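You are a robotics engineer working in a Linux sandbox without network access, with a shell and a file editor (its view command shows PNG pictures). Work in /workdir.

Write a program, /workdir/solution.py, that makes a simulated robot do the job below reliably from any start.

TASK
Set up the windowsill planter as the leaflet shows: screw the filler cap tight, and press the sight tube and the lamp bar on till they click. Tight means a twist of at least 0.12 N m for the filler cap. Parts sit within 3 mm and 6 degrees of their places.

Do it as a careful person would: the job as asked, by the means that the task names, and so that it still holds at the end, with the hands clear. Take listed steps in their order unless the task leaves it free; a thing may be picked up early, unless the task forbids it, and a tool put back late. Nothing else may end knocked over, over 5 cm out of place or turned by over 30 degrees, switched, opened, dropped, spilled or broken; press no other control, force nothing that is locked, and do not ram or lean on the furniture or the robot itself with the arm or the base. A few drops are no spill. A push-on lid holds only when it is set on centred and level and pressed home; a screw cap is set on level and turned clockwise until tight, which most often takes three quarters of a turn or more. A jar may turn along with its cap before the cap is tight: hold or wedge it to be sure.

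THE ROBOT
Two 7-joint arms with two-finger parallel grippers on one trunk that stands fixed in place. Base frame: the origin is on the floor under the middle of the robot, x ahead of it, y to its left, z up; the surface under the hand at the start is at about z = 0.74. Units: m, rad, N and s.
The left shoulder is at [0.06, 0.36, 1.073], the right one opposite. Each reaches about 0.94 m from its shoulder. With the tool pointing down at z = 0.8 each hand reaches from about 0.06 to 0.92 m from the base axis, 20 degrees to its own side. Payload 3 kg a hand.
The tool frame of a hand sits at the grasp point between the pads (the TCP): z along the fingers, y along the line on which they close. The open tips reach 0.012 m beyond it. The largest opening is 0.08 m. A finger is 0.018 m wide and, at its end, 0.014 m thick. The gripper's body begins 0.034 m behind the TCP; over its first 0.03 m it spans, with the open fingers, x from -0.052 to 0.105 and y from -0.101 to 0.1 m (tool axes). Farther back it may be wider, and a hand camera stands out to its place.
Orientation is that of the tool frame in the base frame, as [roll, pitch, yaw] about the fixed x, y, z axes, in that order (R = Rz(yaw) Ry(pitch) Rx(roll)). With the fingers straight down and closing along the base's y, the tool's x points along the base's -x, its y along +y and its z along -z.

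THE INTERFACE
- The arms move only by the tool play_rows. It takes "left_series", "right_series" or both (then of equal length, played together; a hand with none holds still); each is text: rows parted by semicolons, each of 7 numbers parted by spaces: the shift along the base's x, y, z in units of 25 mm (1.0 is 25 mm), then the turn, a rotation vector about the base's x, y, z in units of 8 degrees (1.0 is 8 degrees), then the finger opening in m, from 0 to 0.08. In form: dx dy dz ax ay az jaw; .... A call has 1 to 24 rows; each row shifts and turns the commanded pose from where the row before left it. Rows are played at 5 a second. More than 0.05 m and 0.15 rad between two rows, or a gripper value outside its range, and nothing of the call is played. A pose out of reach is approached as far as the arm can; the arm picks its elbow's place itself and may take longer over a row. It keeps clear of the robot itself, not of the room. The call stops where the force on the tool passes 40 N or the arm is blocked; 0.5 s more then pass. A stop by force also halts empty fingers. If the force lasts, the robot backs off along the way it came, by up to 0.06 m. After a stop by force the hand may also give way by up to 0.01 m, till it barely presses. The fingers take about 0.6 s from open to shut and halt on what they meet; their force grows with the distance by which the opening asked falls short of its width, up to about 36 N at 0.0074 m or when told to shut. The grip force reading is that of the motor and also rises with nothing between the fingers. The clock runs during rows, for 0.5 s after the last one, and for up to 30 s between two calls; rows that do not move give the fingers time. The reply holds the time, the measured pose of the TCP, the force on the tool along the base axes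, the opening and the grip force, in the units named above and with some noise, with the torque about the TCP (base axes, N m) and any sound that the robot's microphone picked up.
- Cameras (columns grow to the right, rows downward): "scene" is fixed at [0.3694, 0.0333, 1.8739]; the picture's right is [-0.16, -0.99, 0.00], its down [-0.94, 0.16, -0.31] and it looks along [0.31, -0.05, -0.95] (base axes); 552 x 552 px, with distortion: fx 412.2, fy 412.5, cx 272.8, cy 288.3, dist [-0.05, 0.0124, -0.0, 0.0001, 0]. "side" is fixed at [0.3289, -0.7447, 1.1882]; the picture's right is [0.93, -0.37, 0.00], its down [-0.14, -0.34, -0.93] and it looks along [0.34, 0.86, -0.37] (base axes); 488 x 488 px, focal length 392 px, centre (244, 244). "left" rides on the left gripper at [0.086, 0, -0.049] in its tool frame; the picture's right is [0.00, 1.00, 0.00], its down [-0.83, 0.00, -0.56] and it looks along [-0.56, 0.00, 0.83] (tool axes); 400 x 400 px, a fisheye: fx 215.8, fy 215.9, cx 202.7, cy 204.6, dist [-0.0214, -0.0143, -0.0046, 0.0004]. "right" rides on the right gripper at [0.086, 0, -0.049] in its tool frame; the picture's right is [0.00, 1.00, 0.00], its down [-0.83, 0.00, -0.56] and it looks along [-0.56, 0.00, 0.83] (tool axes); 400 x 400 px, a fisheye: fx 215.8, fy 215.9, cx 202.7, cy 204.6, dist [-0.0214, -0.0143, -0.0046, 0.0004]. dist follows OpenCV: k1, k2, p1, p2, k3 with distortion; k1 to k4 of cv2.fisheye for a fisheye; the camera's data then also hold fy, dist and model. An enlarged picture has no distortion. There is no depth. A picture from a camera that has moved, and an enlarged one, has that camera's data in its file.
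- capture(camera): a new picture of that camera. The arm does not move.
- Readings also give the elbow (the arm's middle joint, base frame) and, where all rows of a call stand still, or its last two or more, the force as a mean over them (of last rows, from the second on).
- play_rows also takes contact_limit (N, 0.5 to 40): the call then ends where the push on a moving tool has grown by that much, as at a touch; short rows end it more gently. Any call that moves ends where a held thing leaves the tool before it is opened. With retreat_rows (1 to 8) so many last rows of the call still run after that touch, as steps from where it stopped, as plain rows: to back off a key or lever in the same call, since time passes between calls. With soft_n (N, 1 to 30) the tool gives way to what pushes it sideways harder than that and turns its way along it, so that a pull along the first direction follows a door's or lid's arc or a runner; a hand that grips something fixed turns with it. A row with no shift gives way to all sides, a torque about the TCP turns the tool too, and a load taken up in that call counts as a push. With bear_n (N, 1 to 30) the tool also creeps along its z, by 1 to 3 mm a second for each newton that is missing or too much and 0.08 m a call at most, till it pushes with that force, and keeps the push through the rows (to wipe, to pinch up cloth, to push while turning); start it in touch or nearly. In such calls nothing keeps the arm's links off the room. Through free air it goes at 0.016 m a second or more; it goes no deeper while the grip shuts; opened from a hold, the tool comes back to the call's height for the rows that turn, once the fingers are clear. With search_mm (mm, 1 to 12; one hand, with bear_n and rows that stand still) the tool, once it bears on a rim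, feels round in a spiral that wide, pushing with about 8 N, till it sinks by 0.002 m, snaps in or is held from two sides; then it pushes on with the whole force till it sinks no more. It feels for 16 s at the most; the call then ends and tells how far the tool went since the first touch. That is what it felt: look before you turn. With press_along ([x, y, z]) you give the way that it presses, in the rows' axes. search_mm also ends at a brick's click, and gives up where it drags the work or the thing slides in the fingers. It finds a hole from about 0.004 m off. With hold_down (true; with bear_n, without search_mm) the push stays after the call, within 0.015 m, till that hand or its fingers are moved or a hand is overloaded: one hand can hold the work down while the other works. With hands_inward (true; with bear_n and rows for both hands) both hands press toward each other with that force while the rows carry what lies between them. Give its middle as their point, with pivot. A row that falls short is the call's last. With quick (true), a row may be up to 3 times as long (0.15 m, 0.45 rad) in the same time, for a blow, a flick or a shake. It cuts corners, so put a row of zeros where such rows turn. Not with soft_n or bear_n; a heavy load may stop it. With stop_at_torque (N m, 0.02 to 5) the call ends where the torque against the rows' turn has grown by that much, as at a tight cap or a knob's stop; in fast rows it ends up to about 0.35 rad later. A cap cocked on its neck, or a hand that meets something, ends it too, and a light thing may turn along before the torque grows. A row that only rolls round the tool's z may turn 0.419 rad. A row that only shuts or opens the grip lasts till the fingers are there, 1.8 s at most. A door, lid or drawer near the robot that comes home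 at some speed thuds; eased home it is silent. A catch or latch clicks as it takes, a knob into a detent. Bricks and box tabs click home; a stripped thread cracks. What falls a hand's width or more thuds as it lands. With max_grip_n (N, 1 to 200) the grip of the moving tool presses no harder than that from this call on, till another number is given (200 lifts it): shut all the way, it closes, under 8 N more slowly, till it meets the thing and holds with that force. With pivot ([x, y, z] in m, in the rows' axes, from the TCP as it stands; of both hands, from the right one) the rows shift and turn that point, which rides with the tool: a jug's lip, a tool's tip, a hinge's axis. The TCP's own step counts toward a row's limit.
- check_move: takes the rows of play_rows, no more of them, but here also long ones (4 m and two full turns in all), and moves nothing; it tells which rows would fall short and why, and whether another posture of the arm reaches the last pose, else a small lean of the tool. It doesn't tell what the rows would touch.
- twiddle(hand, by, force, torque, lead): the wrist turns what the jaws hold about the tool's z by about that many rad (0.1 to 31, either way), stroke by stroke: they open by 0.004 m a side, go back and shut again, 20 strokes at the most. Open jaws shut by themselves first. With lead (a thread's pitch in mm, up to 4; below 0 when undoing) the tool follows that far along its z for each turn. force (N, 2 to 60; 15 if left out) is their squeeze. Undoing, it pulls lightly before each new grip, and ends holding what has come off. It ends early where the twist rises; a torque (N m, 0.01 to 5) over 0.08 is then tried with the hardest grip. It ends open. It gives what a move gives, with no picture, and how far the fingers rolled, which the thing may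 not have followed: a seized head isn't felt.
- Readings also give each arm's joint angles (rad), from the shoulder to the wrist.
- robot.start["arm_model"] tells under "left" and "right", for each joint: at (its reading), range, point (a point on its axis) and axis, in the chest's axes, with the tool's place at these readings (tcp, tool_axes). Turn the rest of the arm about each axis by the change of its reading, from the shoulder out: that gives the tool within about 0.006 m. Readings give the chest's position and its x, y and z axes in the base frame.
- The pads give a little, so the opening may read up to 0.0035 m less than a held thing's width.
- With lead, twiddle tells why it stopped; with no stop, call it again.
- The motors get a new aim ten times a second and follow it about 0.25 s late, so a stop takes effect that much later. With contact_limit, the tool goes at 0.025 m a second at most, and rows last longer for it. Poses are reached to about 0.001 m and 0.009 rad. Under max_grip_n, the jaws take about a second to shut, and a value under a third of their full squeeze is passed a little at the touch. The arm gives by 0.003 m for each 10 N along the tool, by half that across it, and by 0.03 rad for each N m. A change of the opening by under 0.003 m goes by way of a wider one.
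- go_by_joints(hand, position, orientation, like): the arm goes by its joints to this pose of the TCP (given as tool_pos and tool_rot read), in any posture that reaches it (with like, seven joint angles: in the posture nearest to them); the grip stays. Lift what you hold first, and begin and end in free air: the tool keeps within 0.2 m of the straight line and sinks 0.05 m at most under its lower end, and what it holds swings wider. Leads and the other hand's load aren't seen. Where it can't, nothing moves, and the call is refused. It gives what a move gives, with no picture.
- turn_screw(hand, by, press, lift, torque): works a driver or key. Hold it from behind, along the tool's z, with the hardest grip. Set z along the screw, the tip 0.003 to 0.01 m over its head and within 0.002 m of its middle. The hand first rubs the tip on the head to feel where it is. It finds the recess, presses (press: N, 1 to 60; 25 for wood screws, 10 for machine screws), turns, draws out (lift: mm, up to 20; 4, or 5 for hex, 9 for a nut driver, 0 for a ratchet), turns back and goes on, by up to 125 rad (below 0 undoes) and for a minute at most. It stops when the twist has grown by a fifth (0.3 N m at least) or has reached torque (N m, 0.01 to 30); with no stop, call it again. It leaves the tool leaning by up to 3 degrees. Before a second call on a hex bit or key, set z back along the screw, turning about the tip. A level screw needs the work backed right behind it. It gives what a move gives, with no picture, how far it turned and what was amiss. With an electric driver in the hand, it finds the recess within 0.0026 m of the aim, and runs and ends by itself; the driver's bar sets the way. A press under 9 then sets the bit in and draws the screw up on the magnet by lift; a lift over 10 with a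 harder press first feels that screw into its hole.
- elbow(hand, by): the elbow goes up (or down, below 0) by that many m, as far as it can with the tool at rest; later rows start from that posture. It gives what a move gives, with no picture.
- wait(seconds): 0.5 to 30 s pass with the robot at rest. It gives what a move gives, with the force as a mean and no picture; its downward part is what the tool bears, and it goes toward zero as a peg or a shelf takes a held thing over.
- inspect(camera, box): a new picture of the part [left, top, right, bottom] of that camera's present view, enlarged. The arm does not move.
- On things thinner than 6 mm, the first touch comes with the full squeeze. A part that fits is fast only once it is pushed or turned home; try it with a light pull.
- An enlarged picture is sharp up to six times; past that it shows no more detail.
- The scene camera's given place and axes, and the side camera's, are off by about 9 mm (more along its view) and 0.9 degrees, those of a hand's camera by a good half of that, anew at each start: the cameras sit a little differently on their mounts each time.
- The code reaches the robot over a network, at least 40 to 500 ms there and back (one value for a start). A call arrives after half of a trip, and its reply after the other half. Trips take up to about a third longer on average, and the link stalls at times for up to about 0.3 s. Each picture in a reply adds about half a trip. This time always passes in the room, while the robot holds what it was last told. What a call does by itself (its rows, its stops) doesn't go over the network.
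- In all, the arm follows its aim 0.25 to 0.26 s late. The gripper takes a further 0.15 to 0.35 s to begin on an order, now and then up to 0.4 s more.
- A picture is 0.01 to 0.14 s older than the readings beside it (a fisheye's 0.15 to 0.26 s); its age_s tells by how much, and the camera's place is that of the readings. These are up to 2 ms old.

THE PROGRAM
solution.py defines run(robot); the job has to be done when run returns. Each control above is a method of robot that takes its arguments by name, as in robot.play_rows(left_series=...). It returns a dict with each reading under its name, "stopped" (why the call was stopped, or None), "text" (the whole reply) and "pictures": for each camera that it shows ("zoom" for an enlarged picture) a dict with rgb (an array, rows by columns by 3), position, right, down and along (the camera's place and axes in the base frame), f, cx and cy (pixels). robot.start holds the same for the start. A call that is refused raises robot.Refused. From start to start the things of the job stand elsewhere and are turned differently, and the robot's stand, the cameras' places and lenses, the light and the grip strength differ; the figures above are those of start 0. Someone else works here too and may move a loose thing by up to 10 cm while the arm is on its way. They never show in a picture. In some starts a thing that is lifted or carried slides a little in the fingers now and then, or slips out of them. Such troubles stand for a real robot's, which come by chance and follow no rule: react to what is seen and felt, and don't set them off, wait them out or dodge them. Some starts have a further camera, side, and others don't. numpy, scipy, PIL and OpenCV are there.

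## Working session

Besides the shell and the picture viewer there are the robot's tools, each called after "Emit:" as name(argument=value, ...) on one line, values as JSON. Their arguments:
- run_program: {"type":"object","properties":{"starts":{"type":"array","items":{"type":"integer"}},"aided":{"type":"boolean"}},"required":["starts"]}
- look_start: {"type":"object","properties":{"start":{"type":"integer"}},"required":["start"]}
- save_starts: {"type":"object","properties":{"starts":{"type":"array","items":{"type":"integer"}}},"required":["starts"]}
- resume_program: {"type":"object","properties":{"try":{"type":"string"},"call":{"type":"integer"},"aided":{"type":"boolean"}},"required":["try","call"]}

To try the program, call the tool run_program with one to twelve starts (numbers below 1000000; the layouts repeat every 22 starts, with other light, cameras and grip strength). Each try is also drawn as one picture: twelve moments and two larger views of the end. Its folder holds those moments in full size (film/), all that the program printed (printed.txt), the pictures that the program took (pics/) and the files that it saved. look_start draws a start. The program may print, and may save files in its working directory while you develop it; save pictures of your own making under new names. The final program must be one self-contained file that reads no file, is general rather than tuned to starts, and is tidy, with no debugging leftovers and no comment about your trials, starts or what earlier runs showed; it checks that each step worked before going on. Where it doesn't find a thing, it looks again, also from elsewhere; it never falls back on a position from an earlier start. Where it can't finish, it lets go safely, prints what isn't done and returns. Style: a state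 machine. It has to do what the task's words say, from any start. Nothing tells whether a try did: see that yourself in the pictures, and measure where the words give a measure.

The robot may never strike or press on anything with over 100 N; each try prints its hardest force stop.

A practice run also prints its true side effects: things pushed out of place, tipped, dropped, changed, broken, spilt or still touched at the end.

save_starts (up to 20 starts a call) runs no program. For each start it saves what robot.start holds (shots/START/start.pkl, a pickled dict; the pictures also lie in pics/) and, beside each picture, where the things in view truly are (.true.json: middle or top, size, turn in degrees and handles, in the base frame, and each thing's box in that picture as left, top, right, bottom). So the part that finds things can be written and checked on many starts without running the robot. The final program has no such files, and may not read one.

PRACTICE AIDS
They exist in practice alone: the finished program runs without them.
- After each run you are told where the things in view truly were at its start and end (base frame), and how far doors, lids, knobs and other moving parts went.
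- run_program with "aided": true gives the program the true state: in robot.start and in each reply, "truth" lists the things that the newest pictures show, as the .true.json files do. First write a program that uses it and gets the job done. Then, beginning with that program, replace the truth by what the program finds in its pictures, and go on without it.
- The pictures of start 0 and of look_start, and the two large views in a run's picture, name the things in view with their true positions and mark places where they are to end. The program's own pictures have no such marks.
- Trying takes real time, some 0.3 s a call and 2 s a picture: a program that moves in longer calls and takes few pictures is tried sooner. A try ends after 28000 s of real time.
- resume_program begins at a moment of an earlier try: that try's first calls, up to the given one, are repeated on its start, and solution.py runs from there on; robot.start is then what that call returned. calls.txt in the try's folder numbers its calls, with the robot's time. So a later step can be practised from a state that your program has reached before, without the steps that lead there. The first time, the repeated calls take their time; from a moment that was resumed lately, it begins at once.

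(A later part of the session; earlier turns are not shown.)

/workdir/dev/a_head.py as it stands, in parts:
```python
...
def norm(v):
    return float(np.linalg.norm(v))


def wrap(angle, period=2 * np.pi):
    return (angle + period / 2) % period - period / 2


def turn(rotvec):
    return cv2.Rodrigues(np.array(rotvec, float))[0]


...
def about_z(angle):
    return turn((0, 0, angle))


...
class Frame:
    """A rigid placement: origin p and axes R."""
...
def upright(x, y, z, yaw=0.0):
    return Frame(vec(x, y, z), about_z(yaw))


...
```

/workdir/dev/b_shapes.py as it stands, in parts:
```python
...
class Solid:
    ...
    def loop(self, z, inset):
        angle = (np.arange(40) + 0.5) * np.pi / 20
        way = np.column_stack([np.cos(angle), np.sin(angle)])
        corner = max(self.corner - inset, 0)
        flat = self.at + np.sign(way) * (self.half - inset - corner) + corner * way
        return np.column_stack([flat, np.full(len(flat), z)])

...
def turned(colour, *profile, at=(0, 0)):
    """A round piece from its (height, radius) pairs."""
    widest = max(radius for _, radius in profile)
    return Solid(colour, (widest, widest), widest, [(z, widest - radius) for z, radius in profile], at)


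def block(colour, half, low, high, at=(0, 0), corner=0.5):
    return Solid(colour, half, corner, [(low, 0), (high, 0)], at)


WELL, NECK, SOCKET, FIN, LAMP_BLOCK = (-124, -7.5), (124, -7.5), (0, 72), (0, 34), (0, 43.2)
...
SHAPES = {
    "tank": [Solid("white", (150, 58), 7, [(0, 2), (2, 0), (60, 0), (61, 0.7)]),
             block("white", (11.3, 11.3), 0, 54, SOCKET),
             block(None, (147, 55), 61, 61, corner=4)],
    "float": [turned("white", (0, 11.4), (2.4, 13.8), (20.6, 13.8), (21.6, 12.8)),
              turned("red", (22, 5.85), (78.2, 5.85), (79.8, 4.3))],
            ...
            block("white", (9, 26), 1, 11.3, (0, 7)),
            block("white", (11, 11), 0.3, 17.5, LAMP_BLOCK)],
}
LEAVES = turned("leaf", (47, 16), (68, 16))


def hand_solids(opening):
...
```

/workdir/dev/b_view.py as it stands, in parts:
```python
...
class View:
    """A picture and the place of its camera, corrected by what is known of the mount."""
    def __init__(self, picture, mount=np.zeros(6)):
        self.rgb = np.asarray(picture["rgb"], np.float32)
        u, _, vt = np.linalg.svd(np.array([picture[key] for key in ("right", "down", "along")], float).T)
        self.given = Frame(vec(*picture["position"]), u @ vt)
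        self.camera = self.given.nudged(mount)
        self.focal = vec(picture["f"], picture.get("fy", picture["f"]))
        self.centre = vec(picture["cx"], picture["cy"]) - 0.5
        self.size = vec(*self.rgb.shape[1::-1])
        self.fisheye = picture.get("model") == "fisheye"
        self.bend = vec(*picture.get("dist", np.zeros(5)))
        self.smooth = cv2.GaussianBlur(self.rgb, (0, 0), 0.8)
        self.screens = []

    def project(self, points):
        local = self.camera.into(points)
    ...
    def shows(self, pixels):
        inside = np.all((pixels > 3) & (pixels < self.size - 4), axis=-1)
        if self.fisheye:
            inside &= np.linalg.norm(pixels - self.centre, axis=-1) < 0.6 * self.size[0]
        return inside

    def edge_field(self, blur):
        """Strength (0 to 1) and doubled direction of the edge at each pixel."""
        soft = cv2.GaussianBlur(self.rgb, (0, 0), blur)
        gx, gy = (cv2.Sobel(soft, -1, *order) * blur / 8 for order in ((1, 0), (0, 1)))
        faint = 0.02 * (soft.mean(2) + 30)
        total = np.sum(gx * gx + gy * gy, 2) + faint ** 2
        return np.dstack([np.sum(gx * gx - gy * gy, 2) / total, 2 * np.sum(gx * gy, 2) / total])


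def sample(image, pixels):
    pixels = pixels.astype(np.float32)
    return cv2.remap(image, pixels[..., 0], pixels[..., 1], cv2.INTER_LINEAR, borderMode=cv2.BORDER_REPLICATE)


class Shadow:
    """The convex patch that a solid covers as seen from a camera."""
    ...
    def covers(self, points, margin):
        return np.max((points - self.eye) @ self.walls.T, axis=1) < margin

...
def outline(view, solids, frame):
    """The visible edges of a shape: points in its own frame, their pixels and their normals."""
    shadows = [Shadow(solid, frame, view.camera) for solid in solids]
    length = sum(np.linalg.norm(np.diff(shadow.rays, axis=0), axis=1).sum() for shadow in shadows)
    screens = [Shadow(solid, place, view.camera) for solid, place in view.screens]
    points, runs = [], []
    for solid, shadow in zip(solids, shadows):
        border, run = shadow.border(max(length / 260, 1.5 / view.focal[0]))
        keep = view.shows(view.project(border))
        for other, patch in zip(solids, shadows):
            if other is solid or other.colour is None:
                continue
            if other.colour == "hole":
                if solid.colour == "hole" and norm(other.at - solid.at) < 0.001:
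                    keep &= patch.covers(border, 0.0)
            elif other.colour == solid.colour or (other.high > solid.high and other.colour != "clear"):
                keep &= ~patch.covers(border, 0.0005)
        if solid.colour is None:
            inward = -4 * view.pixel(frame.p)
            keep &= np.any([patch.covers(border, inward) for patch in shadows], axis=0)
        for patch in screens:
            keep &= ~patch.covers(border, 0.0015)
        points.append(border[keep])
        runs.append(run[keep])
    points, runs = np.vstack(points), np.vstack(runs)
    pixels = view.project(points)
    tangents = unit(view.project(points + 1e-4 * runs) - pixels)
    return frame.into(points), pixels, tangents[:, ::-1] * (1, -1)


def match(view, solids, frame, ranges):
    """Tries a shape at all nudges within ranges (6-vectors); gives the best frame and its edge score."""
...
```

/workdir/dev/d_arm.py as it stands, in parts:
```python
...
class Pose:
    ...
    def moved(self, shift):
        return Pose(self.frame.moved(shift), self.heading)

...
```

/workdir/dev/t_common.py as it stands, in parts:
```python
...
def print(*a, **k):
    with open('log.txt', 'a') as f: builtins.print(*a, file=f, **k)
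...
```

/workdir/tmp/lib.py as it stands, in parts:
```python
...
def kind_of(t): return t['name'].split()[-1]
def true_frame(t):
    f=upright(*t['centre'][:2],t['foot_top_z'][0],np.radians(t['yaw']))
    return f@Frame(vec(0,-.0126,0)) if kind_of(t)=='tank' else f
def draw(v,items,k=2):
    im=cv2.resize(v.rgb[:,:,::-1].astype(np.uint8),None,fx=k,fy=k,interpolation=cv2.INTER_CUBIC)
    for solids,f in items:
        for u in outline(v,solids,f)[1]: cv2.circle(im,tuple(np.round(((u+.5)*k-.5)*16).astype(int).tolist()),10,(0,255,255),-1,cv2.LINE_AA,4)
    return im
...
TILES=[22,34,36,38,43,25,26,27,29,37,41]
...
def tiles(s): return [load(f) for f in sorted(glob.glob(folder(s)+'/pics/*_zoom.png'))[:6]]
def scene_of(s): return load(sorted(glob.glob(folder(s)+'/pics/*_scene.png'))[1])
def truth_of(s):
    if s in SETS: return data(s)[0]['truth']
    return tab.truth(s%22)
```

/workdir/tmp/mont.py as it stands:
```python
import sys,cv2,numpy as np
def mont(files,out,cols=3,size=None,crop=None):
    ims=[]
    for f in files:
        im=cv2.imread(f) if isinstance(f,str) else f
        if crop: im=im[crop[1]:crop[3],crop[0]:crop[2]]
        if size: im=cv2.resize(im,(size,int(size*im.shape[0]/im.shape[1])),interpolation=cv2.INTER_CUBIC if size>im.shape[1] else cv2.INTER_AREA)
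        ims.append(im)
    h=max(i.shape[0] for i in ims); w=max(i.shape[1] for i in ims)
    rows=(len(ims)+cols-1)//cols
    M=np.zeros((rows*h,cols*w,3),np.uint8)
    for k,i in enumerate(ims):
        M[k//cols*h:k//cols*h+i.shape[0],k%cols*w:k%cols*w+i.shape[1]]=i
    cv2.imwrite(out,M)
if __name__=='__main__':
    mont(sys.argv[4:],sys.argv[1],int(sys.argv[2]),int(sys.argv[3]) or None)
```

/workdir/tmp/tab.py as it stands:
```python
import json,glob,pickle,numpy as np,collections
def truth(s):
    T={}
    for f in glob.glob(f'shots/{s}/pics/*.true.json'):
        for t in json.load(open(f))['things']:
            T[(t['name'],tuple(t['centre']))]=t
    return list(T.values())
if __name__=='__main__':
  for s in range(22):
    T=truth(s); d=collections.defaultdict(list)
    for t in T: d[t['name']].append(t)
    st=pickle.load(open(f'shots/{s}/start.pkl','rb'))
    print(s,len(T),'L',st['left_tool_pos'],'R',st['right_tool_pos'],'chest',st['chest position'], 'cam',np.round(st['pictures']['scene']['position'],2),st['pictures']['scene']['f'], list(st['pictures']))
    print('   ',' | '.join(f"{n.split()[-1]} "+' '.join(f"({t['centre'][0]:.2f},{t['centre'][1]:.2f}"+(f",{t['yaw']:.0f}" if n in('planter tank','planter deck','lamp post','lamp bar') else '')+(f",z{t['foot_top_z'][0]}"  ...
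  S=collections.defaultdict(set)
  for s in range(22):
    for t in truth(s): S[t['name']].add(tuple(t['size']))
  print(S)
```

```bash
cd /workdir; python3 - <<'E'
s=open('dev/b_shapes.py').read()
s=s.replace('''            block("white", (11, 11), 0.3, 17.5, LAMP_BLOCK)],
}''','''            block("white", (11, 11), 0.3, 17.5, LAMP_BLOCK)],
    "leaflet": [block("white", (210, 172), -1, 0, (0, 172))],
    "yellow tray": [block("yellow", (168, 130), 0, 10, corner=12)],
    "blue tray": [block("blue", (168, 130), 0, 10, corner=12)],
}''')
open('dev/b_shapes.py','w').write(s)
s=open('dev/b_view.py').read()
s=s.replace('''        self.screens = []

''','''        self.screens, self.fields = [], {}

''')
s=s.replace('''        soft = cv2.GaussianBlur(self.rgb, (0, 0), blur)
        gx, gy = (cv2.Sobel(soft, -1, *order) * blur / 8 for order in ((1, 0), (0, 1)))
        faint = 0.02 * (soft.mean(2) + 30)
        total = np.sum(gx * gx + gy * gy, 2) + faint ** 2
        return np.dstack([np.sum(gx * gx - gy * gy, 2) / total, 2 * np.sum(gx * gy, 2) / total])
''','''        blur = 1.4 ** round(np.log(blur) / np.log(1.4))
        if blur not in self.fields:
            soft = cv2.GaussianBlur(self.rgb, (0, 0), blur)
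            gx, gy = (cv2.Sobel(soft, -1, *order) * blur / 8 for order in ((1, 0), (0, 1)))
            total = np.sum(gx * gx + gy * gy, 2) + (0.02 * (soft.mean(2) + 30)) ** 2
            self.fields[blur] = np.dstack([np.sum(gx * gx - gy * gy, 2), 2 * np.sum(gx * gy, 2)]) / total[..., None]
        return self.fields[blur]
''')
open('dev/b_view.py','w').write(s)
E
cat > dev/c_find.py <<'E'


# ---------------------------------------------------------------- finding by colour

# Ranges of log(red / green), log(blue / green) and log(brightness), each against the wood's.
COLOURS = {
    "white": ((-0.25, -0.08), (0.14, 0.33), (-0.25, 2)),
    "red": ((0.42, 2), (-0.02, 0.5), (-1.5, 1)),
    "orange": ((0.13, 0.48), (-0.7, -0.02), (-0.8, 0.6)),
    "green": ((-0.8, -0.35), (-0.3, 0.1), (-1.2, -0.1)),
    "leaf": ((-0.62, -0.28), (-0.45, -0.01), (-0.38, 0.7)),
    "dark": ((-0.27, 0.07), (0.06, 0.36), (-3, -0.36)),
    "yellow": ((-0.18, 0.04), (-0.5, -0.16), (-0.8, 0.4)),
    "blue": ((-0.52, -0.27), (0.35, 0.65), (-0.7, 0.5)),
}
LEAFLET_SLOPE = 0.84


def wood_colour(views):
    colours = np.vstack([view.smooth[::4, ::4].reshape(-1, 3) for view in views])
    red, green, blue = np.log(colours + 8).T
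    woody = (abs(red - green - 0.26) < 0.18) & (abs(blue - green + 0.35) < 0.2) & (green > 4)
    return np.median(colours[woody] if woody.any() else colours, axis=0)


def colour_shares(colours, wood, name):
    """How well each colour belongs to the named class, from 0 to 1."""
    red, green, blue = np.moveaxis(np.log((colours + 8) / (wood + 8)), -1, 0)
    traits = red - green, blue - green, (red + green + blue) / 3
    if name == "clear":
        near = 1 - np.hypot(traits[0] + 0.22, traits[1] - 0.27) / 0.55
        return 1.6 * np.clip(near, 0, 1) * np.clip(2 - np.abs(traits[2] - 0.02) / 0.17, 0, 1)
    inside = np.min([np.minimum(trait - low, high - trait) for trait, (low, high) in zip(traits, COLOURS[name])], 0)
    return np.clip(0.5 + inside / 0.06, 0, 1)


class Overhead(View):
    """Pictures from one place, redrawn as if the camera looked straight down on a part of the table."""

    def __init__(self, views, wood, low, high, grain=0.0015):
        eye = views[0].camera.p
        xs, ys = (np.arange(high[i], low[i], -grain) for i in (0, 1))
        ground = np.stack(np.broadcast_arrays(xs[:, None], ys[None], TABLE), -1)
        rgb = np.full(ground.shape, wood, np.float32)
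        for view in views:
            pixels = view.project(ground)
            seen = view.shows(pixels)
            for solid, place in view.screens:
                seen[seen] = ~Shadow(solid, place, view.camera).covers(ground[seen], 0.008)
            rgb[seen] = sample(view.rgb, pixels)[seen]
        super().__init__(dict(rgb=rgb, position=eye, right=(0, -1, 0), down=(-1, 0, 0), along=-UP,
                              f=(eye[2] - TABLE) / grain,
                              cx=(ys[0] - eye[1]) / grain + 0.5, cy=(xs[0] - eye[0]) / grain + 0.5))
        self.wood, self.ground, self.grain, self.shares = wood, ground, grain, {}

    def layer(self, colour, z, coarse):
        """A colour class as it would lie at height z, on every coarse-th point of the ground."""
        if colour not in self.shares:
            self.shares[colour] = colour_shares(self.rgb, self.wood, colour).astype(np.float32)
        share = cv2.blur(self.shares[colour], (coarse | 1, coarse | 1))
        return sample(share, self.project(self.ground[::coarse, ::coarse] + (z - TABLE) * UP))

    def response(self, solids, rest, coarse):
        """For each ground point, how well the colours say that the shape rests there like that."""
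        grain = self.grain * coarse
        reach = max(np.abs(rest.out(solid.points)[:, :2]).max() for solid in solids)
        band = int(round((0.007 + 0.06 * reach) / grain))
        middle = int(reach / grain) + band + 2
        stencil = np.zeros((2 * middle + 1,) * 2, np.uint8)
        colours = sorted({solid.colour for solid in solids} & {"clear", *COLOURS})
        heights = {colour: [] for colour in colours}
        for solid in sorted(solids, key=lambda solid: (solid.colour == "hole", solid.high)):
            points = rest.out(solid.points)
            if solid.colour in (*colours, "hole"):
                hull = cv2.convexHull(np.int32(16 * (middle - points[:, 1::-1] / grain)))
                mark = 1 + colours.index(solid.colour) if solid.colour in colours else 0
                cv2.fillConvexPoly(stencil, hull, mark, shift=4)
                heights.get(solid.colour, []).append((points[:, 2].mean() + points[:, 2].max()) / 2)
        answers = []
        for mark, colour in enumerate(colours, 1):
            inner = np.float32(stencil == mark)
            outer = cv2.dilate(inner, cv2.getStructuringElement(cv2.MORPH_ELLIPSE, (2 * band + 1,) * 2)) - inner
            if inner.any() and (colour != "clear" or len(colours) == 1):
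                answers.append(cv2.filter2D(self.layer(colour, np.mean(heights[colour]), coarse), -1,
                                            inner / inner.sum() - outer / outer.sum()))
        return np.mean(answers, 0)

    def search(self, kind, rests, allowed=lambda frame: True, count=6):
        """The likeliest places of a shape, best first, as (worth, frame)."""
        solids = SHAPES[kind]
        span = max(np.abs(solid.points[:, :2]).max() for solid in solids)
        coarse = 3 if span > 0.05 else 1
        answers = np.array([self.response(solids, rest, coarse) for rest in rests])
        ground = self.ground[::coarse, ::coarse] * (1, 1, 0)
        best = answers.max(0)
        peaks = np.argwhere((best == cv2.dilate(best, np.ones((9, 9)))) & (best > 0.12))
        found = []
        for row, column in sorted(peaks.tolist(), key=lambda peak: -best[tuple(peak)])[:60]:
            frame = rests[answers[:, row, column].argmax()].moved(ground[row, column])
            if len(found) < count and allowed(frame):
                slack = 0.08 if kind == "leaflet" else 0.009
                frame, edges = match(self, solids, frame, on_table(frame, slack, 0.07 * (len(rests) > 1)))
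                found.append((edges + float(best[row, column]), frame))
        return sorted(found, key=lambda entry: -entry[0])


def on_table(frame, shift, yaw=0.0):
    """The nudges that slide and turn a frame on the table, in its own axes."""
    ways = [(*shift * frame.R[0], 0, 0, 0), (*shift * frame.R[1], 0, 0, 0), (0, 0, 0, *yaw * frame.R[2])]
    return np.array(ways if yaw else ways[:2])


def standing(kind):
    """The ways in which a shape may stand on the table, at the base frame's origin."""
    if kind == "leaflet":
        return [Frame(TABLE * UP, about_z(yaw - np.pi / 2) @ turn((LEAFLET_SLOPE, 0, 0))) for yaw in (-0.1, 0, 0.1)]
    whole = {"tank": 2, "deck": 2, "bar": 2, "yellow tray": 1, "blue tray": 1}.get(kind, 0.01) * np.pi
    return [upright(0, 0, TABLE + 0.002, yaw) for yaw in np.arange(0, whole, np.pi / 24)]
E
cat > tmp/t_find.py <<'E'
exec(open('/workdir/tmp/lib.py').read())
for s in TILES[:int(sys.argv[1])]:
    V=[View(scene_of(s))]+[View(p) for p in tiles(s)]; wood=wood_colour(V[1:4]); t0=time.time()
    O=Overhead(V,wood,(.24,-.62),(1.15,.78)); T=truth_of(s); out=[]; items=[]
    for k in SHAPES:
        F=O.search(k,standing(k),count=8 if k in('pot','seedling','dome','tube','post') else 3)
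        tr=[true_frame(t) for t in T if kind_of(t)==k]; n=max(len(tr),1)
        def tag(f):
            if not tr: return '(%.3f,%.3f,%.0f)'%(*f.p[:2],np.degrees(f.yaw))
            t=min(tr,key=lambda t:norm(t.p-f.p))
            if norm(t.p-f.p)>.035: return 'x'
            return 'F' if k in('tank','deck','bar') and abs(wrap(t.yaw-f.yaw))>.1 else ''
        out.append(k+':'+' '.join('%.2f%s'%(w,tag(f)) for w,f in F[:n+(1 if tr else 0)])); items+=[(SHAPES[k],f) for w,f in F[:n]]
    print(s,'%.1fs'%(time.time()-t0),' | '.join(out))
    cv2.imwrite(f'tmp/o{s}.png',draw(O,items,1))
E
timeout 500 python3 tmp/t_find.py 11;  python3 tmp/mont.py tmp/m1.png 2 0 tmp/o22.png tmp/o38.png tmp/o43.png tmp/o29.png
```

```text
22 20.1s tank:1.63 0.89x | float:1.55 0.60x | deck:1.80 1.04x | cap:1.74 0.55x | tube:1.75 1.34 | pot:1.87 1.84 1.60 1.08x | seedling:1.67 1.53 1.37 1.18x | dome:1.51 1.49 1.49 1.00x | post:1.47 0.92x | bar:1.79 1.37x | leaflet:1.12(1.091,0.471,-91) | yellow tray:1.45(0.718,0.497,-0) | blue tray:1.71(0.706,-0.176,-0)
34 17.2s tank:1.76 0.79x | float:1.52 0.68x | deck:1.83 1.09x | cap:1.82 0.52x | tube:1.28x 1.02x | pot:1.91 1.78 1.77 1.10x | seedling:1.61 1.45 1.42 1.15x | dome:1.59 1.55 1.53 1.19x | post:1.43 0.90x | bar:1.79 1.37x | leaflet:1.13(0.886,-0.010,-91) | yellow tray:1.46(0.710,0.329,-0) | blue tray:1.73(0.707,-0.313,-0)
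36 9.6s tank:1.69 0.89x | float:1.50 0.64x | deck:1.84 1.06x | cap:1.71 0.55x | tube:1.23x 1.09x | pot:1.90 1.89 1.75 1.00x | seedling:1.37 1.36 1.30 1.14x | dome:1.63 1.54 1.49 0.94x | post:1.41 0.87x | bar:1.81 1.39x | leaflet:1.33(0.937,0.017,-86) | yellow tray:1.50(0.757,0.355,-0) | blue tray:1.75(0.771,-0.301,1)
38 11.4s tank:1.62 1.41F | float:1.44 0.74x | deck:1.80 1.04x | cap:1.64 0.42x | tube:1.27x 0.93x | pot:1.86 1.70 1.67 1.06x | seedling:1.50 1.44x 1.44 1.39 | dome:1.40 1.27 1.19 0.96x | post:1.29 1.01x | bar:1.76 1.38x | leaflet:1.18(1.106,0.129,-87) | yellow tray:1.42(0.674,0.331,-1) | blue tray:1.67(0.688,-0.294,-0)
43 13.1s tank:1.71 0.87x | float:1.48 0.69x | deck:1.76 1.04x | cap:1.80 0.52x | tube:1.03x 0.96x | pot:1.89 1.88 1.73 0.95x | seedling:1.36 1.26 1.21 1.16x | dome:1.58 1.52 1.51 1.11x | post:1.42 1.02x | bar:1.80 1.39x | leaflet:1.15(0.807,0.024,-87) | yellow tray:1.42(0.625,0.398,-3) | blue tray:1.68(0.641,-0.294,1)
25 8.2s tank:1.75 0.85x | float:1.55 0.61x | deck:1.75 1.03x | cap:1.76 0.53x | tube:0.93x 0.90x | pot:1.78 1.70 1.66 0.92x | seedling:1.52 1.34 1.22 1.14x | dome:1.63 1.58 1.54 0.93x | post:1.37 0.89x | bar:1.80 1.39x | leaflet:1.12(0.996,0.494,-90) | yellow tray:1.38(0.635,0.385,4) | blue tray:1.72(0.650,-0.278,1)
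26 8.1s tank:1.65 0.90x | float:1.45 1.00 | deck:1.81 1.04x | cap:1.77 0.43x | tube:1.71 1.21x | pot:1.84 1.82 1.79 0.87x | seedling:1.59 1.59 1.39 1.27x | dome:1.53 1.50 1.36 1.05x | post:1.48 1.03x | bar:1.75 1.38x | leaflet:1.20(0.837,0.147,-91) | yellow tray:1.40(0.667,0.473,-1) | blue tray:1.62(0.658,-0.161,-1)
27 9.2s tank:1.49x 0.84x | float:1.46 0.62x | deck:1.76x 1.07x | cap:1.70 0.66x | tube:1.18x 0.95x | pot:1.60x 1.56 1.56 1.01x | seedling:1.38 1.38 1.32 1.16x | dome:1.67 1.65 1.54 0.89x | post:1.35 1.35 | bar:1.81 1.32x | leaflet:1.12(0.864,0.041,-86) | yellow tray:1.29(0.698,0.369,-0) | blue tray:1.68(0.688,-0.276,-2)
29 6.5s tank:1.60 0.82x | float:1.36 0.69x | deck:1.82 1.04x | cap:1.85 0.42x | tube:1.13x 1.07x | pot:1.74 1.73 1.69 0.96x | seedling:1.54 1.50 1.29 1.29x | dome:1.46 1.46 1.23 0.92x | post:1.32 1.08x | bar:1.74 1.32x | leaflet:1.06(0.852,0.102,-89) | yellow tray:1.42(0.674,0.415,1) | blue tray:1.71(0.677,-0.225,-0)
37 7.7s tank:1.71 0.90x | float:1.44 0.77x | deck:1.83 1.05x | cap:1.85 0.35x | tube:0.99x 0.95x | pot:1.89 1.83 1.80 1.00x | seedling:1.62 1.59 1.40 1.29x | dome:1.54 1.45 1.43 0.95x | post:1.38 1.27x | bar:1.77 1.38x | leaflet:0.91(0.545,-0.541,-90) | yellow tray:1.41(0.672,0.360,-0) | blue tray:1.74(0.671,-0.275,-1)
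41 10.2s tank:1.76 1.54F | float:1.54 0.69x | deck:1.82 1.05x | cap:1.82 0.39x | tube:1.68 1.00x | pot:1.90 1.85 1.84 0.76x | seedling:1.53 1.52 1.33 1.21x | dome:1.55 1.47 1.33 0.75x | post:1.44 1.18x | bar:1.79 1.40x | leaflet:1.21(1.060,-0.301,-86) | yellow tray:1.48(0.670,0.498,1) | blue tray:1.75(0.676,-0.142,1)
```

View /workdir/tmp/m1.png

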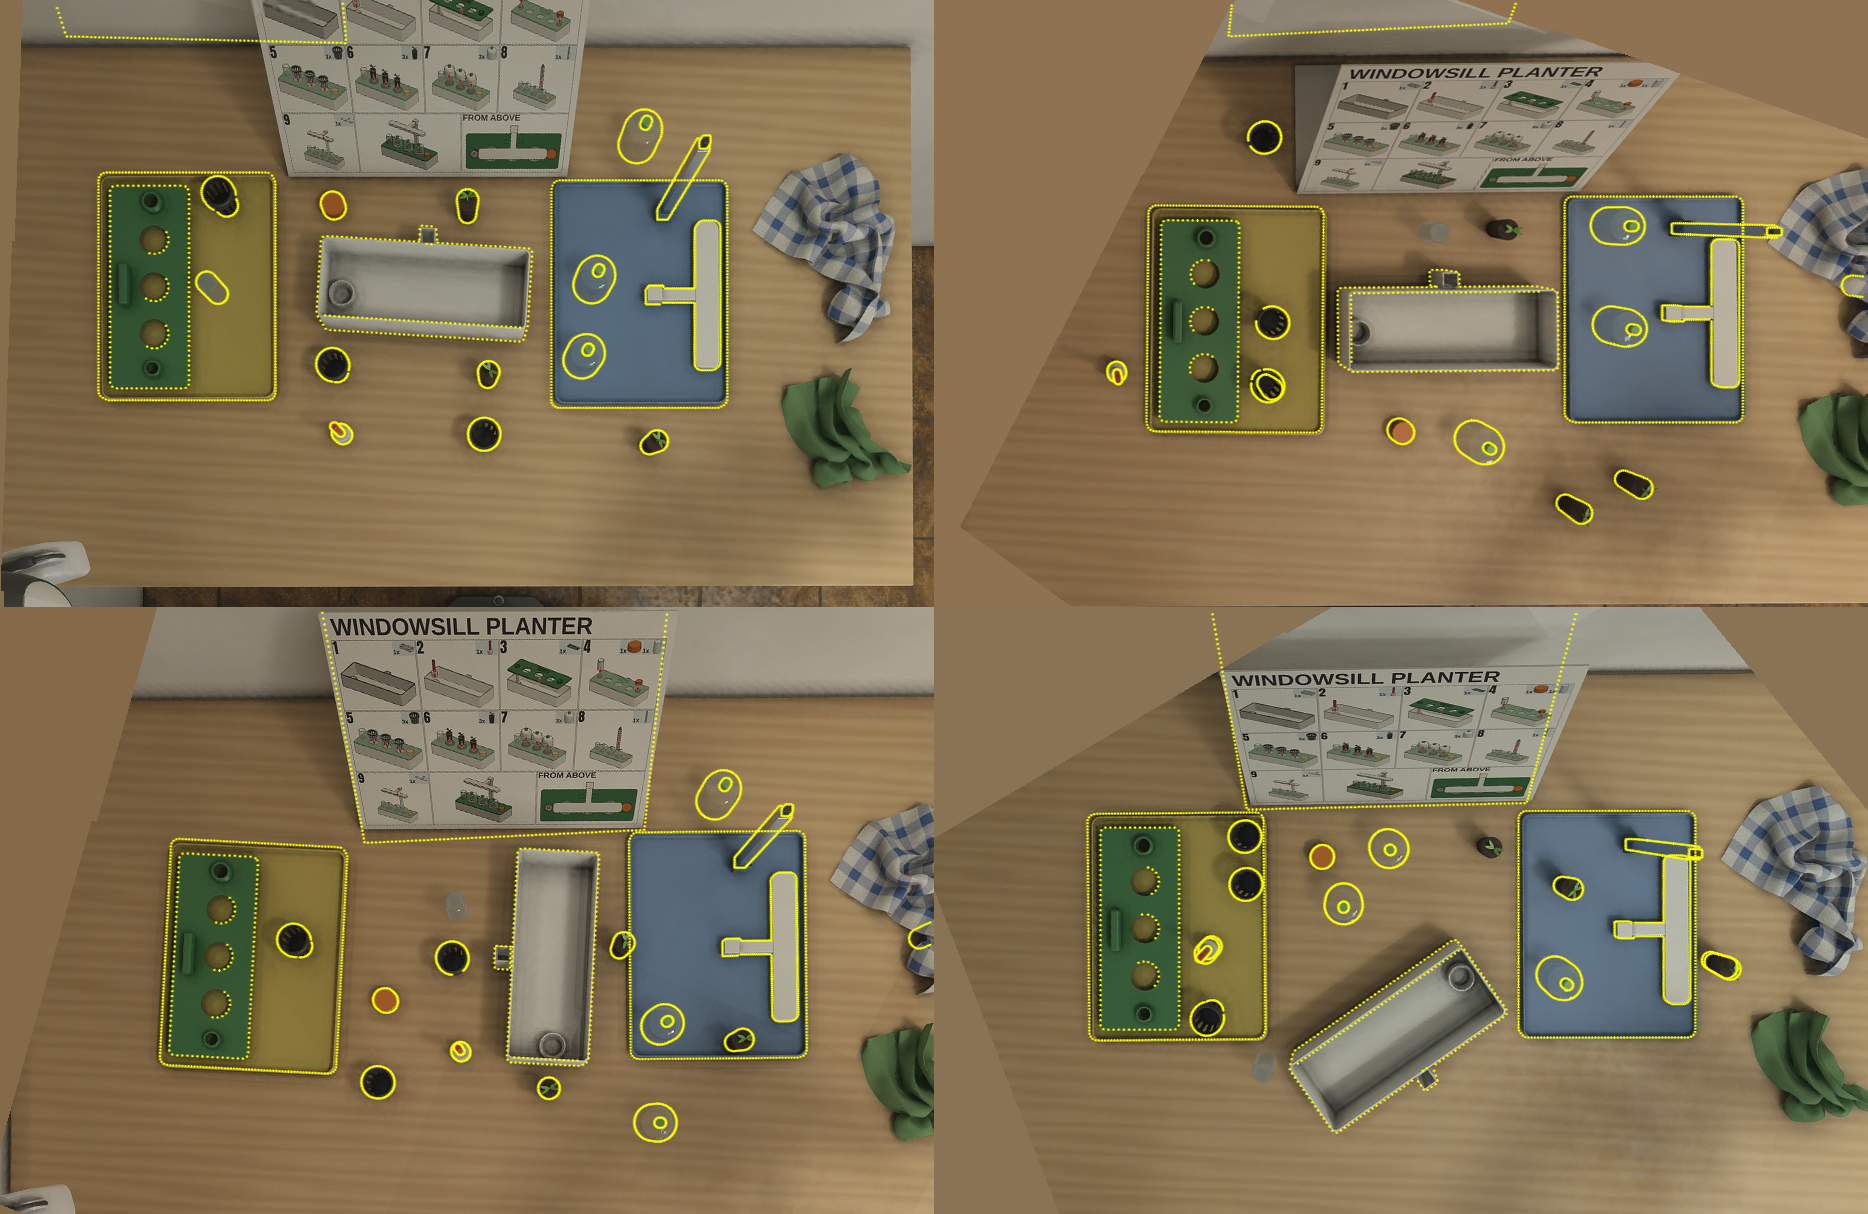

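```bash
cd /workdir; cat > tmp/t1.py <<'E'
exec(open('/workdir/tmp/lib.py').read())
for s,o,foot,top in ((38,(934,0),[(1299,191),(1577,193)],[(1343,66),(1680,71)]),(43,(0,607),[(365,828),(645,827)],[(320,612),(678,612)]),(29,(934,607),[(1251,803),(1530,801)],[(1218,670),(1589,665)])):
    e=vec(*scene_of(s)['position']); G=lambda p:np.array([[1.15-.0015*(v-o[1]),.78-.0015*(u-o[0]),TABLE] for u,v in p]); F,T=G(foot),G(top)
    w=norm(F[0]-F[1]); T=e+(T-e)*w/norm(T[0]-T[1]); d=T.mean(0)-F.mean(0); print(s,e,w,F.mean(0)*1000,d*1000,norm(d),np.degrees(np.arctan2(d[2],d[0])))
E
timeout 100 python3 tmp/t1.py
```

```text
38 [0.83 0.55 2.13] 0.4170107912272775 [862.  24. 740.] [148.04   1.19 243.41] 0.2849002162506851 58.692724262546506
43 [0.39 0.02 1.9 ] 0.4200026785628873 [819.25  22.5  740.  ] [158.23   5.64 251.95] 0.29756881687693687 57.869424378099175
29 [0.85 0.17 1.81] 0.418510752550039 [857.5   95.25 740.  ] [150.92   3.03 266.51] 0.3062845546044699 60.4779768832116
```

```bash
cd /workdir; python3 - <<'E'
s=open('dev/b_shapes.py').read()
s=s.replace('(210, 172), -1, 0, (0, 172)','(210, 148.5), -1, 0, (0, 148.5)')
open('dev/b_shapes.py','w').write(s)
s=open('dev/b_view.py').read()
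s=s.replace("""            elif other.colour == solid.colour or (other.high > solid.high and other.colour != "clear"):
                keep &= ~patch.covers(border, 0.0005)""","""            elif other.colour == solid.colour or (other.high > solid.high + 0.005 and other.colour != "clear"):
                keep &= ~patch.covers(border, 0.0005)""")
open('dev/b_view.py','w').write(s)
s=open('dev/c_find.py').read()
s=s.replace('LEAFLET_SLOPE = 0.84','LEAFLET_SLOPE = np.radians(60)')
s=s.replace("append((points[:, 2].mean() + points[:, 2].max()) / 2)","append(points[:, 2].mean())")
s=s.replace("coarse = 3 if span > 0.05 else 1","coarse = 4 if span > 0.05 else 1")
s=s.replace("[:60]:","[:200]:")
s=s.replace("for yaw in (-0.1, 0, 0.1)]","for yaw in (-0.05, 0.05)]").replace("np.pi / 24","np.pi / 20").replace("0.07 * (len(rests) > 1)","0.09 * (len(rests) > 1)")
s+='''

@dataclass(eq=False)
class Thing:
    kind: str
    frame: Frame

    def near(self, point, margin):
        """Whether a point lies over or under the thing, or within a margin of that."""
        corners = np.vstack([self.frame.out(solid.points)[:, :2] for solid in SHAPES[self.kind]])
        hull = cv2.convexHull(corners.astype(np.float32))
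        return cv2.pointPolygonTest(hull, (float(point[0]), float(point[1])), True) > -margin


SOUGHT = {"tank": 1, "deck": 1, "bar": 1, "leaflet": 1, "yellow tray": 1, "blue tray": 1,
          "pot": 3, "float": 1, "cap": 1, "dome": 3, "seedling": 3, "post": 1, "tube": 1}


def recognise(overhead, wanted, known=()):
    """Finds so many things of each kind where none of the known ones stands."""
    things = list(known)

    def free(frame):
        return frame.p[0] < 1.02 and not any(thing.near(frame.p, 0.008) for thing in things if "tray" not in thing.kind)

    for kind, count in wanted.items():
        allowed = (lambda frame: True) if "tray" in kind else free
        for worth, frame in overhead.search(kind, standing(kind), allowed, 30 if kind == "tube" else 3 * count + 2):
            if count and worth > 0.9 and allowed(frame):
                things.append(Thing(kind, frame))
                things[-1].worth = worth
                count -= 1
    return things[len(known):]
'''
open('dev/c_find.py','w').write(s)
E
cat > tmp/t_find.py <<'E'
exec(open('/workdir/tmp/lib.py').read())
for s in TILES[:int(sys.argv[1])]:
    V=[View(scene_of(s))]+[View(p) for p in tiles(s)]; wood=wood_colour(V[1:4]); t0=time.time()
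    O=Overhead(V,wood,(.24,-.62),(1.15,.78)); T=truth_of(s); out=[]
    found=recognise(O,SOUGHT); t1=time.time()-t0
    extra=recognise(O,{k:1 for k in SOUGHT if k not in('leaflet','yellow tray','blue tray','tank','deck')},found)
    for k in SHAPES:
        tr=[true_frame(t) for t in T if kind_of(t)==k]
        def tag(f):
            if not tr: return '(%.3f,%.3f,%.0f)'%(*f.p[:2],np.degrees(f.yaw)) if k=='leaflet' else ''
            t=min(tr,key=lambda t:norm(t.p-f.p))
            if norm(t.p-f.p)>.045: return 'X'
            return 'F' if k in('tank','deck','bar') and abs(wrap(t.yaw-f.yaw))>.1 else ''
        out.append(k[:4]+':'+' '.join('%.2f%s'%(t.worth,tag(t.frame)) for t in found if t.kind==k)+''.join('[%.2f]'%t.worth for t in extra if t.kind==k))
    print(s,'%.1fs'%t1,' '.join(out))
    cv2.imwrite(f'tmp/o{s}.png',draw(O,[(SHAPES[t.kind],t.frame) for t in found],1))
E
timeout 500 python3 tmp/t_find.py 11
```

```text
22 17.3s tank:1.65 floa:1.54 deck:1.72 cap:1.73 tube:1.74[1.03] pot:1.87 1.84 1.60[1.02] seed:1.67 1.54 1.36[0.99] dome:1.52 1.49 1.49[0.99] post:1.49 bar:1.76[1.34] leaf:1.25(0.888,0.138,-90) yell:1.45 blue:1.68
34 8.5s tank:1.78 floa:1.53 deck:1.77 cap:1.82 tube:1.34[1.30] pot:1.90 1.77 1.77[1.12] seed:1.61 1.45 1.43 dome:1.59 1.55 1.53 post:1.42 bar:1.74[1.34] leaf:0.96(0.887,-0.012,-92) yell:1.47 blue:1.71
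36 7.2s tank:1.73 floa:1.50 deck:1.76 cap:1.71 tube:1.30[1.22] pot:1.90 1.88 seed:1.38 1.36 1.29 dome:1.62 1.55 1.50[0.94] post:1.41[0.92] bar:1.77[1.36] leaf:1.20(0.677,0.078,-88) yell:1.50 blue:1.74
38 9.5s tank:1.51 floa:1.44 deck:1.72 cap:1.65 tube:1.32X[1.23] pot:1.86 1.70 1.68 seed:1.50 1.49 1.44 dome:1.40 1.26 1.18 post:1.29[0.97] bar:1.69[1.33] leaf:1.29(0.862,0.023,-90) yell:1.41 blue:1.65
43 8.3s tank:1.71 floa:1.46 deck:1.72 cap:1.80 tube:1.33[1.18] pot:1.89 1.89 1.74 seed:1.35 1.25 1.19 dome:1.56 1.54 1.51[1.12] post:1.42[0.93] bar:1.74[1.34] leaf:1.16(0.821,0.030,-90) yell:1.43 blue:1.66
25 5.6s tank:1.75 floa:1.53 deck:1.70 cap:1.76 tube:1.31[1.02] pot:1.78 1.70 1.65 seed:1.52 1.34 1.22 dome:1.64 1.58 1.55[0.93] post:1.39 bar:1.76[1.36] leaf: yell:1.41 blue:1.70
26 6.4s tank:1.68 floa:1.43 deck:1.74 cap:1.77 tube:1.70[1.04] pot:1.84 1.82 1.80 seed:1.59 1.59 1.38 dome:1.55 1.52 1.36[1.04] post:1.48 bar:1.71[1.35] leaf:1.03(0.838,0.150,-92) yell:1.40 blue:1.60
27 6.2s tank:1.34X floa:1.42[0.95] deck:1.72 cap:1.69 tube:1.37[0.97] pot:1.59 1.55 1.55 seed:1.38 1.37 1.32 dome:1.66 1.65 1.54 post:1.35 bar:1.74[1.28] leaf:1.14(0.874,0.042,-88) yell:1.35 blue:1.69
29 6.0s tank:1.60 floa:1.36 deck:1.74 cap:1.84 tube:1.25[1.07] pot:1.75 1.73 1.68 seed:1.56 1.49 1.42[0.96] dome:1.46 1.46 1.23[0.92] post:1.31[0.98] bar:1.69[1.29] leaf:1.12(0.862,0.096,-90) yell:1.41 blue:1.70
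37 5.6s tank:1.66 floa:1.44 deck:1.74 cap:1.85 tube:1.23[1.10] pot:1.89 1.83 1.81 seed:1.63 1.58 1.40[1.01] dome:1.53 1.46 1.42[0.95] post:1.38 bar:1.73[1.35] leaf:1.15(0.851,0.042,-90) yell:1.40 blue:1.72
41 6.1s tank:1.75 floa:1.55 deck:1.74 cap:1.83 tube:1.67[1.02] pot:1.90 1.85 1.85 seed:1.55 1.53 1.37 dome:1.53 1.47 1.34 post:1.47[0.95] bar:1.74[1.36] leaf:1.26(0.857,0.192,-90) yell:1.48 blue:1.73
```

```bash
cd /workdir; python3 - <<'E'
s=open('dev/b_shapes.py').read()
s=s.replace('(210, 148.5), -1, 0, (0, 148.5)','(210, 44), -1, 0, (0, 44)')
s=s.replace('''LEAVES = turned("leaf", (47, 16), (68, 16))
''','''TRAY_RIMS = [block("rim", half, 0, 11, (side * x, side * y))
             for half, x, y in (((168, 2), 0, 128), ((2, 130), 166, 0)) for side in (-1, 1)]
BULK = {**{kind: [solid for solid in solids if solid.colour not in (None, "hole")] for kind, solids in SHAPES.items()},
        "seedling": SHAPES["seedling"] + [turned("leaf", (47, 16), (68, 16))],
        "leaflet": [block("white", (210, 149), -120, 0, (0, 149))],
        "yellow tray": TRAY_RIMS, "blue tray": TRAY_RIMS}
''')
open('dev/b_shapes.py','w').write(s)
s=open('dev/c_find.py').read()
s=s.replace("for solid in SHAPES[self.kind]])","for solid in BULK[self.kind]])")
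s=s.replace("""                slack = 0.08 if kind == "leaflet" else 0.009
                frame, edges = match(self, solids, frame, on_table(frame, slack, 0.09 * (len(rests) > 1)))""","""                frame, edges = match(self, solids, frame, on_table(frame, 0.008 + 0.08 * span, 0.09 * (len(rests) > 1)))""")
s=s.replace("for yaw in (-0.05, 0.05)]","for yaw in (-0.1, 0, 0.1)]")
open('dev/c_find.py','w').write(s)
E
cat >> tmp/t_find.py <<'E'
    for t in found+extra:
        if t.kind=='tube':
            u=O.project(t.frame.p+.02*UP); IM=globals().setdefault('IM',[]); IM.append(cv2.resize(cv2.getRectSubPix(O.rgb[:,:,::-1].astype(np.uint8),(60,60),tuple(u.tolist())),(150,150)))
mont(IM,'tmp/m1.png',8)
E
timeout 500 python3 tmp/t_find.py 11 | sed 's/floa.*tube/tube/; s/pot.*leaf/leaf/'; python3 tmp/mont.py tmp/m2.png 1 0 tmp/o27.png
```

```text
22 7.4s tank:1.68 tube:1.74[1.03] leaf:1.19(0.887,0.138,-90) yell:1.43 blue:1.69
34 7.5s tank:1.78 tube:1.34[1.30] leaf:1.09(0.893,-0.012,-91) yell:1.46 blue:1.72
36 6.4s tank:1.73 tube:1.29[1.22] leaf:1.19(0.953,0.021,-89) yell:1.47 blue:1.75
38 7.7s tank:1.57 tube:1.32X[1.23] leaf:1.03(1.000,-0.021,-89) yell:1.40 blue:1.66
43 6.9s tank:1.72 tube:1.33[1.23] leaf:1.12(0.821,0.027,-89) yell:1.44 blue:1.68
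25 7.3s tank:1.74 tube:1.31[1.03] leaf: yell:1.38 blue:1.71
26 8.4s tank:1.68 tube:1.70[1.04] leaf:1.12(0.839,0.147,-91) yell:1.38 blue:1.62
27 6.7s tank:1.59 tube:1.37[0.97] leaf:1.16(0.881,0.053,-90) yell:1.32 blue:1.69
29 6.7s tank:1.56 tube:1.25[1.09] leaf:1.04(0.856,0.093,-89) yell:1.39 blue:1.70
37 7.3s tank:1.67 tube:1.23[1.10] leaf:1.03(0.847,0.039,-90) yell:1.40 blue:1.72
41 8.8s tank:1.74 tube:1.67[1.03] leaf:0.95(0.852,0.187,-91) yell:1.48 blue:1.74
```

View /workdir/tmp/m1.png

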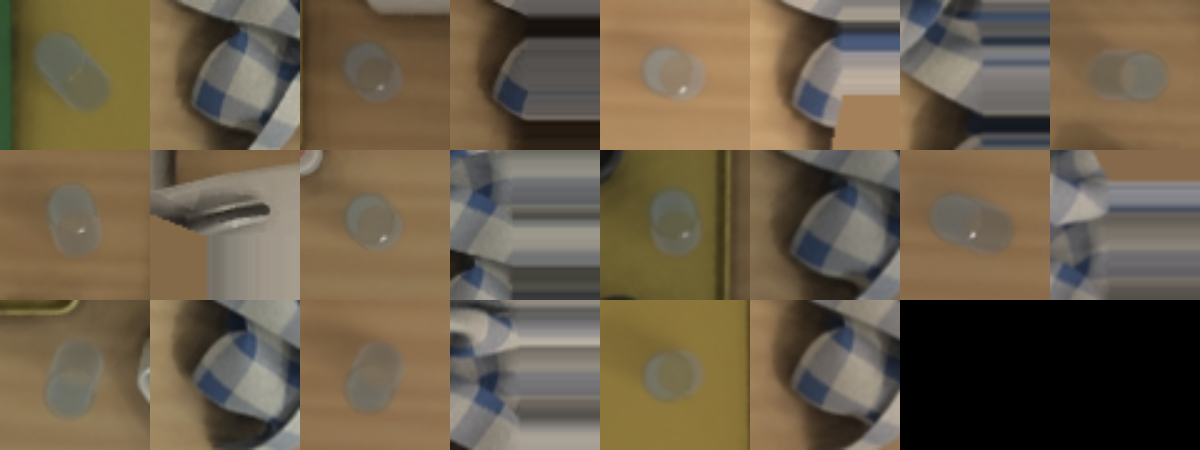

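View /workdir/tmp/m2.png

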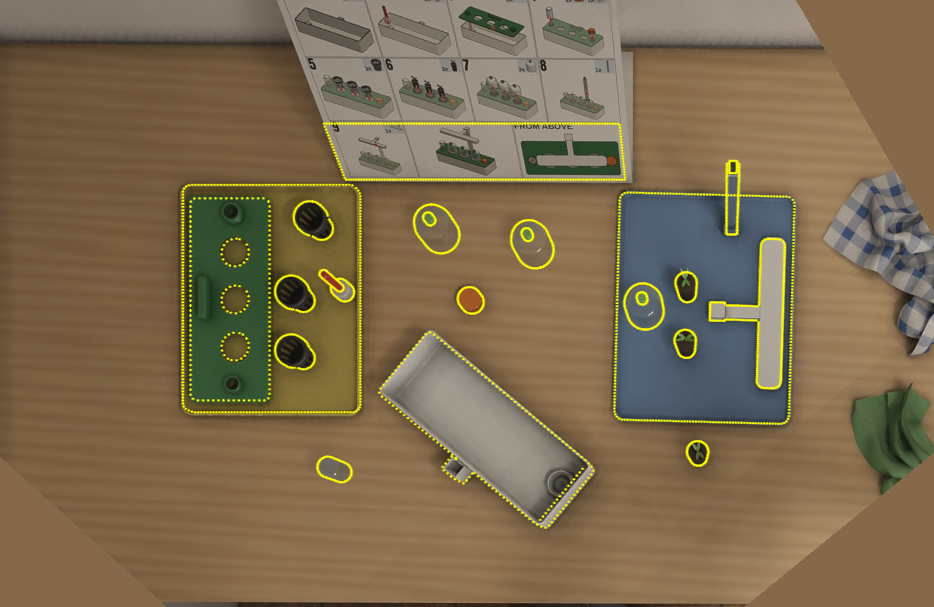

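```bash
cd /workdir; python3 - <<'E'
s=open('dev/b_shapes.py').read()
s=s.replace('''[block("white", (210, 44), -1, 0, (0, 44))],''','''[block("white", (210, 44), -1, 0, (0, 44)), block(None, (300, 100), -1, -1, (0, 180))],''')
open('dev/b_shapes.py','w').write(s)
s=open('dev/c_find.py').read()
s=s.replace("""        return 1.6 * np.clip(near, 0, 1) * np.clip(2 - np.abs(traits[2] - 0.02) / 0.17, 0, 1)
""","""        rough = cv2.blur(np.abs(traits[2] - cv2.blur(traits[2], (11, 11))), (11, 11))
        return 2 * np.prod(np.clip([near, 2 - np.abs(traits[2] - 0.02) / 0.17, 2 - rough / 0.05], 0, 1), axis=0)
""")
a=s.index("        for solid in sorted(solids, key"); b=s.index("        return np.mean(answers, 0)")
s=s[:a]+'''        marks = {None: 99, "hole": 0, **{colour: mark for mark, colour in enumerate(colours, 1)}}
        for solid in sorted(solids, key=lambda solid: ((solid.colour == "hole") - (solid.colour is None), solid.high)):
            points = rest.out(solid.points)
            hull = cv2.convexHull(np.int32(16 * (middle - points[:, 1::-1] / grain)))
            cv2.fillConvexPoly(stencil, hull, marks.get(solid.colour, 0), shift=4)
            heights.get(solid.colour, []).append(points[:, 2].mean())
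        answers = []
        for colour in colours:
            inner = np.float32(stencil == marks[colour])
            outer = cv2.dilate(inner, cv2.getStructuringElement(cv2.MORPH_ELLIPSE, (2 * band + 1,) * 2)) - inner
            outer[stencil == marks[None]] = 0
            if inner.any() and (colour != "clear" or len(colours) == 1):
                answers.append(cv2.filter2D(self.layer(colour, np.mean(heights[colour]), coarse), -1,
                                            inner / inner.sum() - outer / outer.sum()))
'''+s[b:]
s=s.replace("span = max(np.abs(solid.points[:, :2]).max() for solid in solids)","span = max(solid.half.max() for solid in solids if solid.colour)")
open('dev/c_find.py','w').write(s)
E
timeout 500 python3 tmp/t_find.py 11 | sed 's/floa.*tube/tube/; s/pot.*post/post/'
```

```text
22 7.3s tank:1.68 tube:1.95[1.03] post:1.49 bar:1.75[1.36] leaf:1.31(0.893,0.138,-91) yell:1.43 blue:1.69
34 6.1s tank:1.78 tube:1.47[1.16] post:1.42 bar:1.74[1.34] leaf:1.26(0.899,-0.009,-93) yell:1.46 blue:1.72
36 6.5s tank:1.73 tube:1.42[1.11] post:1.41 bar:1.77[1.37] leaf:1.26(0.953,0.021,-91) yell:1.47 blue:1.75
38 8.7s tank:1.57 tube:1.43X[1.35] post:1.30[0.91] bar:1.68[1.35] leaf:1.40(0.862,0.024,-90) yell:1.40 blue:1.66
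43 8.2s tank:1.72 tube:1.46[1.04] post:1.43[0.92] bar:1.75[1.34] leaf:1.33(0.827,0.030,-90) yell:1.44 blue:1.68
25 7.9s tank:1.74 tube:1.44[1.07] post:1.39 bar:1.76[1.36] leaf:1.24(0.831,0.042,-90) yell:1.38 blue:1.71
26 8.3s tank:1.68 tube:1.87[1.20] post:1.48 bar:1.71[1.35] leaf:1.26(0.842,0.147,-92) yell:1.38 blue:1.62
27 9.0s tank:1.59 tube:1.51[1.08] post:1.35 bar:1.73[1.27] leaf:1.47(0.881,0.039,-90) yell:1.32 blue:1.69
29 8.5s tank:1.56 tube:1.37[1.09] post:1.31[0.98] bar:1.70[1.31] leaf:1.40(0.859,0.096,-89) yell:1.39 blue:1.70
37 8.0s tank:1.67 tube:1.35[1.24] post:1.38 bar:1.73[1.35] leaf:1.46(0.847,0.039,-90) yell:1.40 blue:1.72
41 7.9s tank:1.74 tube:1.87[1.13] post:1.47[0.94] bar:1.74[1.36] leaf:1.40(0.855,0.189,-89) yell:1.48 blue:1.74
```

```bash
cd /workdir; cat > tmp/t1.py <<'E'
exec(open('/workdir/tmp/lib.py').read())
for s in (38,37,26,34):
    V=[View(scene_of(s))]+[View(p) for p in tiles(s)]; wood=wood_colour(V[1:4])
    O=Overhead(V,wood,(.24,-.62),(1.15,.78)); found=recognise(O,{k:n for k,n in SOUGHT.items() if k!='tube'})
    R=O.response(SHAPES['tube'],standing('tube')[0],1); E=cv2.blur(np.linalg.norm(O.edge_field(1),axis=2),(41,41))
    for t in recognise(O,{'tube':4},found):
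        u=O.project(t.frame.p).astype(int); print(s,t.frame.p,'%.2f'%t.worth,'resp %.2f'%R[max(u[1]-5,0):u[1]+6,max(u[0]-5,0):u[0]+6].max(),'clutter %.2f'%E[min(u[1],606),min(u[0],932)])
E
timeout 200 python3 tmp/t1.py
```

```text
38 [ 0.72 -0.6   0.74] 1.43 resp 0.71 clutter 0.82
38 [0.8  0.04 0.74] 1.35 resp 0.59 clutter 0.44
38 [ 0.89 -0.59  0.74] 1.29 resp 0.67 clutter 0.61
38 [ 0.66 -0.59  0.74] 1.19 resp 0.72 clutter 0.75
37 [0.44 0.24 0.74] 1.35 resp 0.57 clutter 0.41
37 [ 0.72 -0.61  0.74] 1.24 resp 0.67 clutter 0.82
37 [ 0.77 -0.6   0.74] 1.20 resp 0.73 clutter 0.85
37 [ 0.72 -0.51  0.74] 1.11 resp 0.68 clutter 0.61
26 [0.62 0.37 0.74] 1.87 resp 0.97 clutter 0.55
26 [ 0.81 -0.45  0.74] 1.20 resp 0.69 clutter 0.74
26 [ 0.62 -0.45  0.74] 1.11 resp 0.65 clutter 0.75
26 [ 0.51 -0.24  0.74] 1.05 resp 0.60 clutter 0.47
34 [0.59 0.15 0.74] 1.47 resp 0.67 clutter 0.46
34 [ 0.69 -0.62  0.74] 1.16 resp 0.39 clutter 0.86
34 [ 0.74 -0.61  0.74] 1.07 resp 0.33 clutter 0.78
34 [ 0.56 -0.41  0.74] 1.04 resp 0.61 clutter 0.53
```

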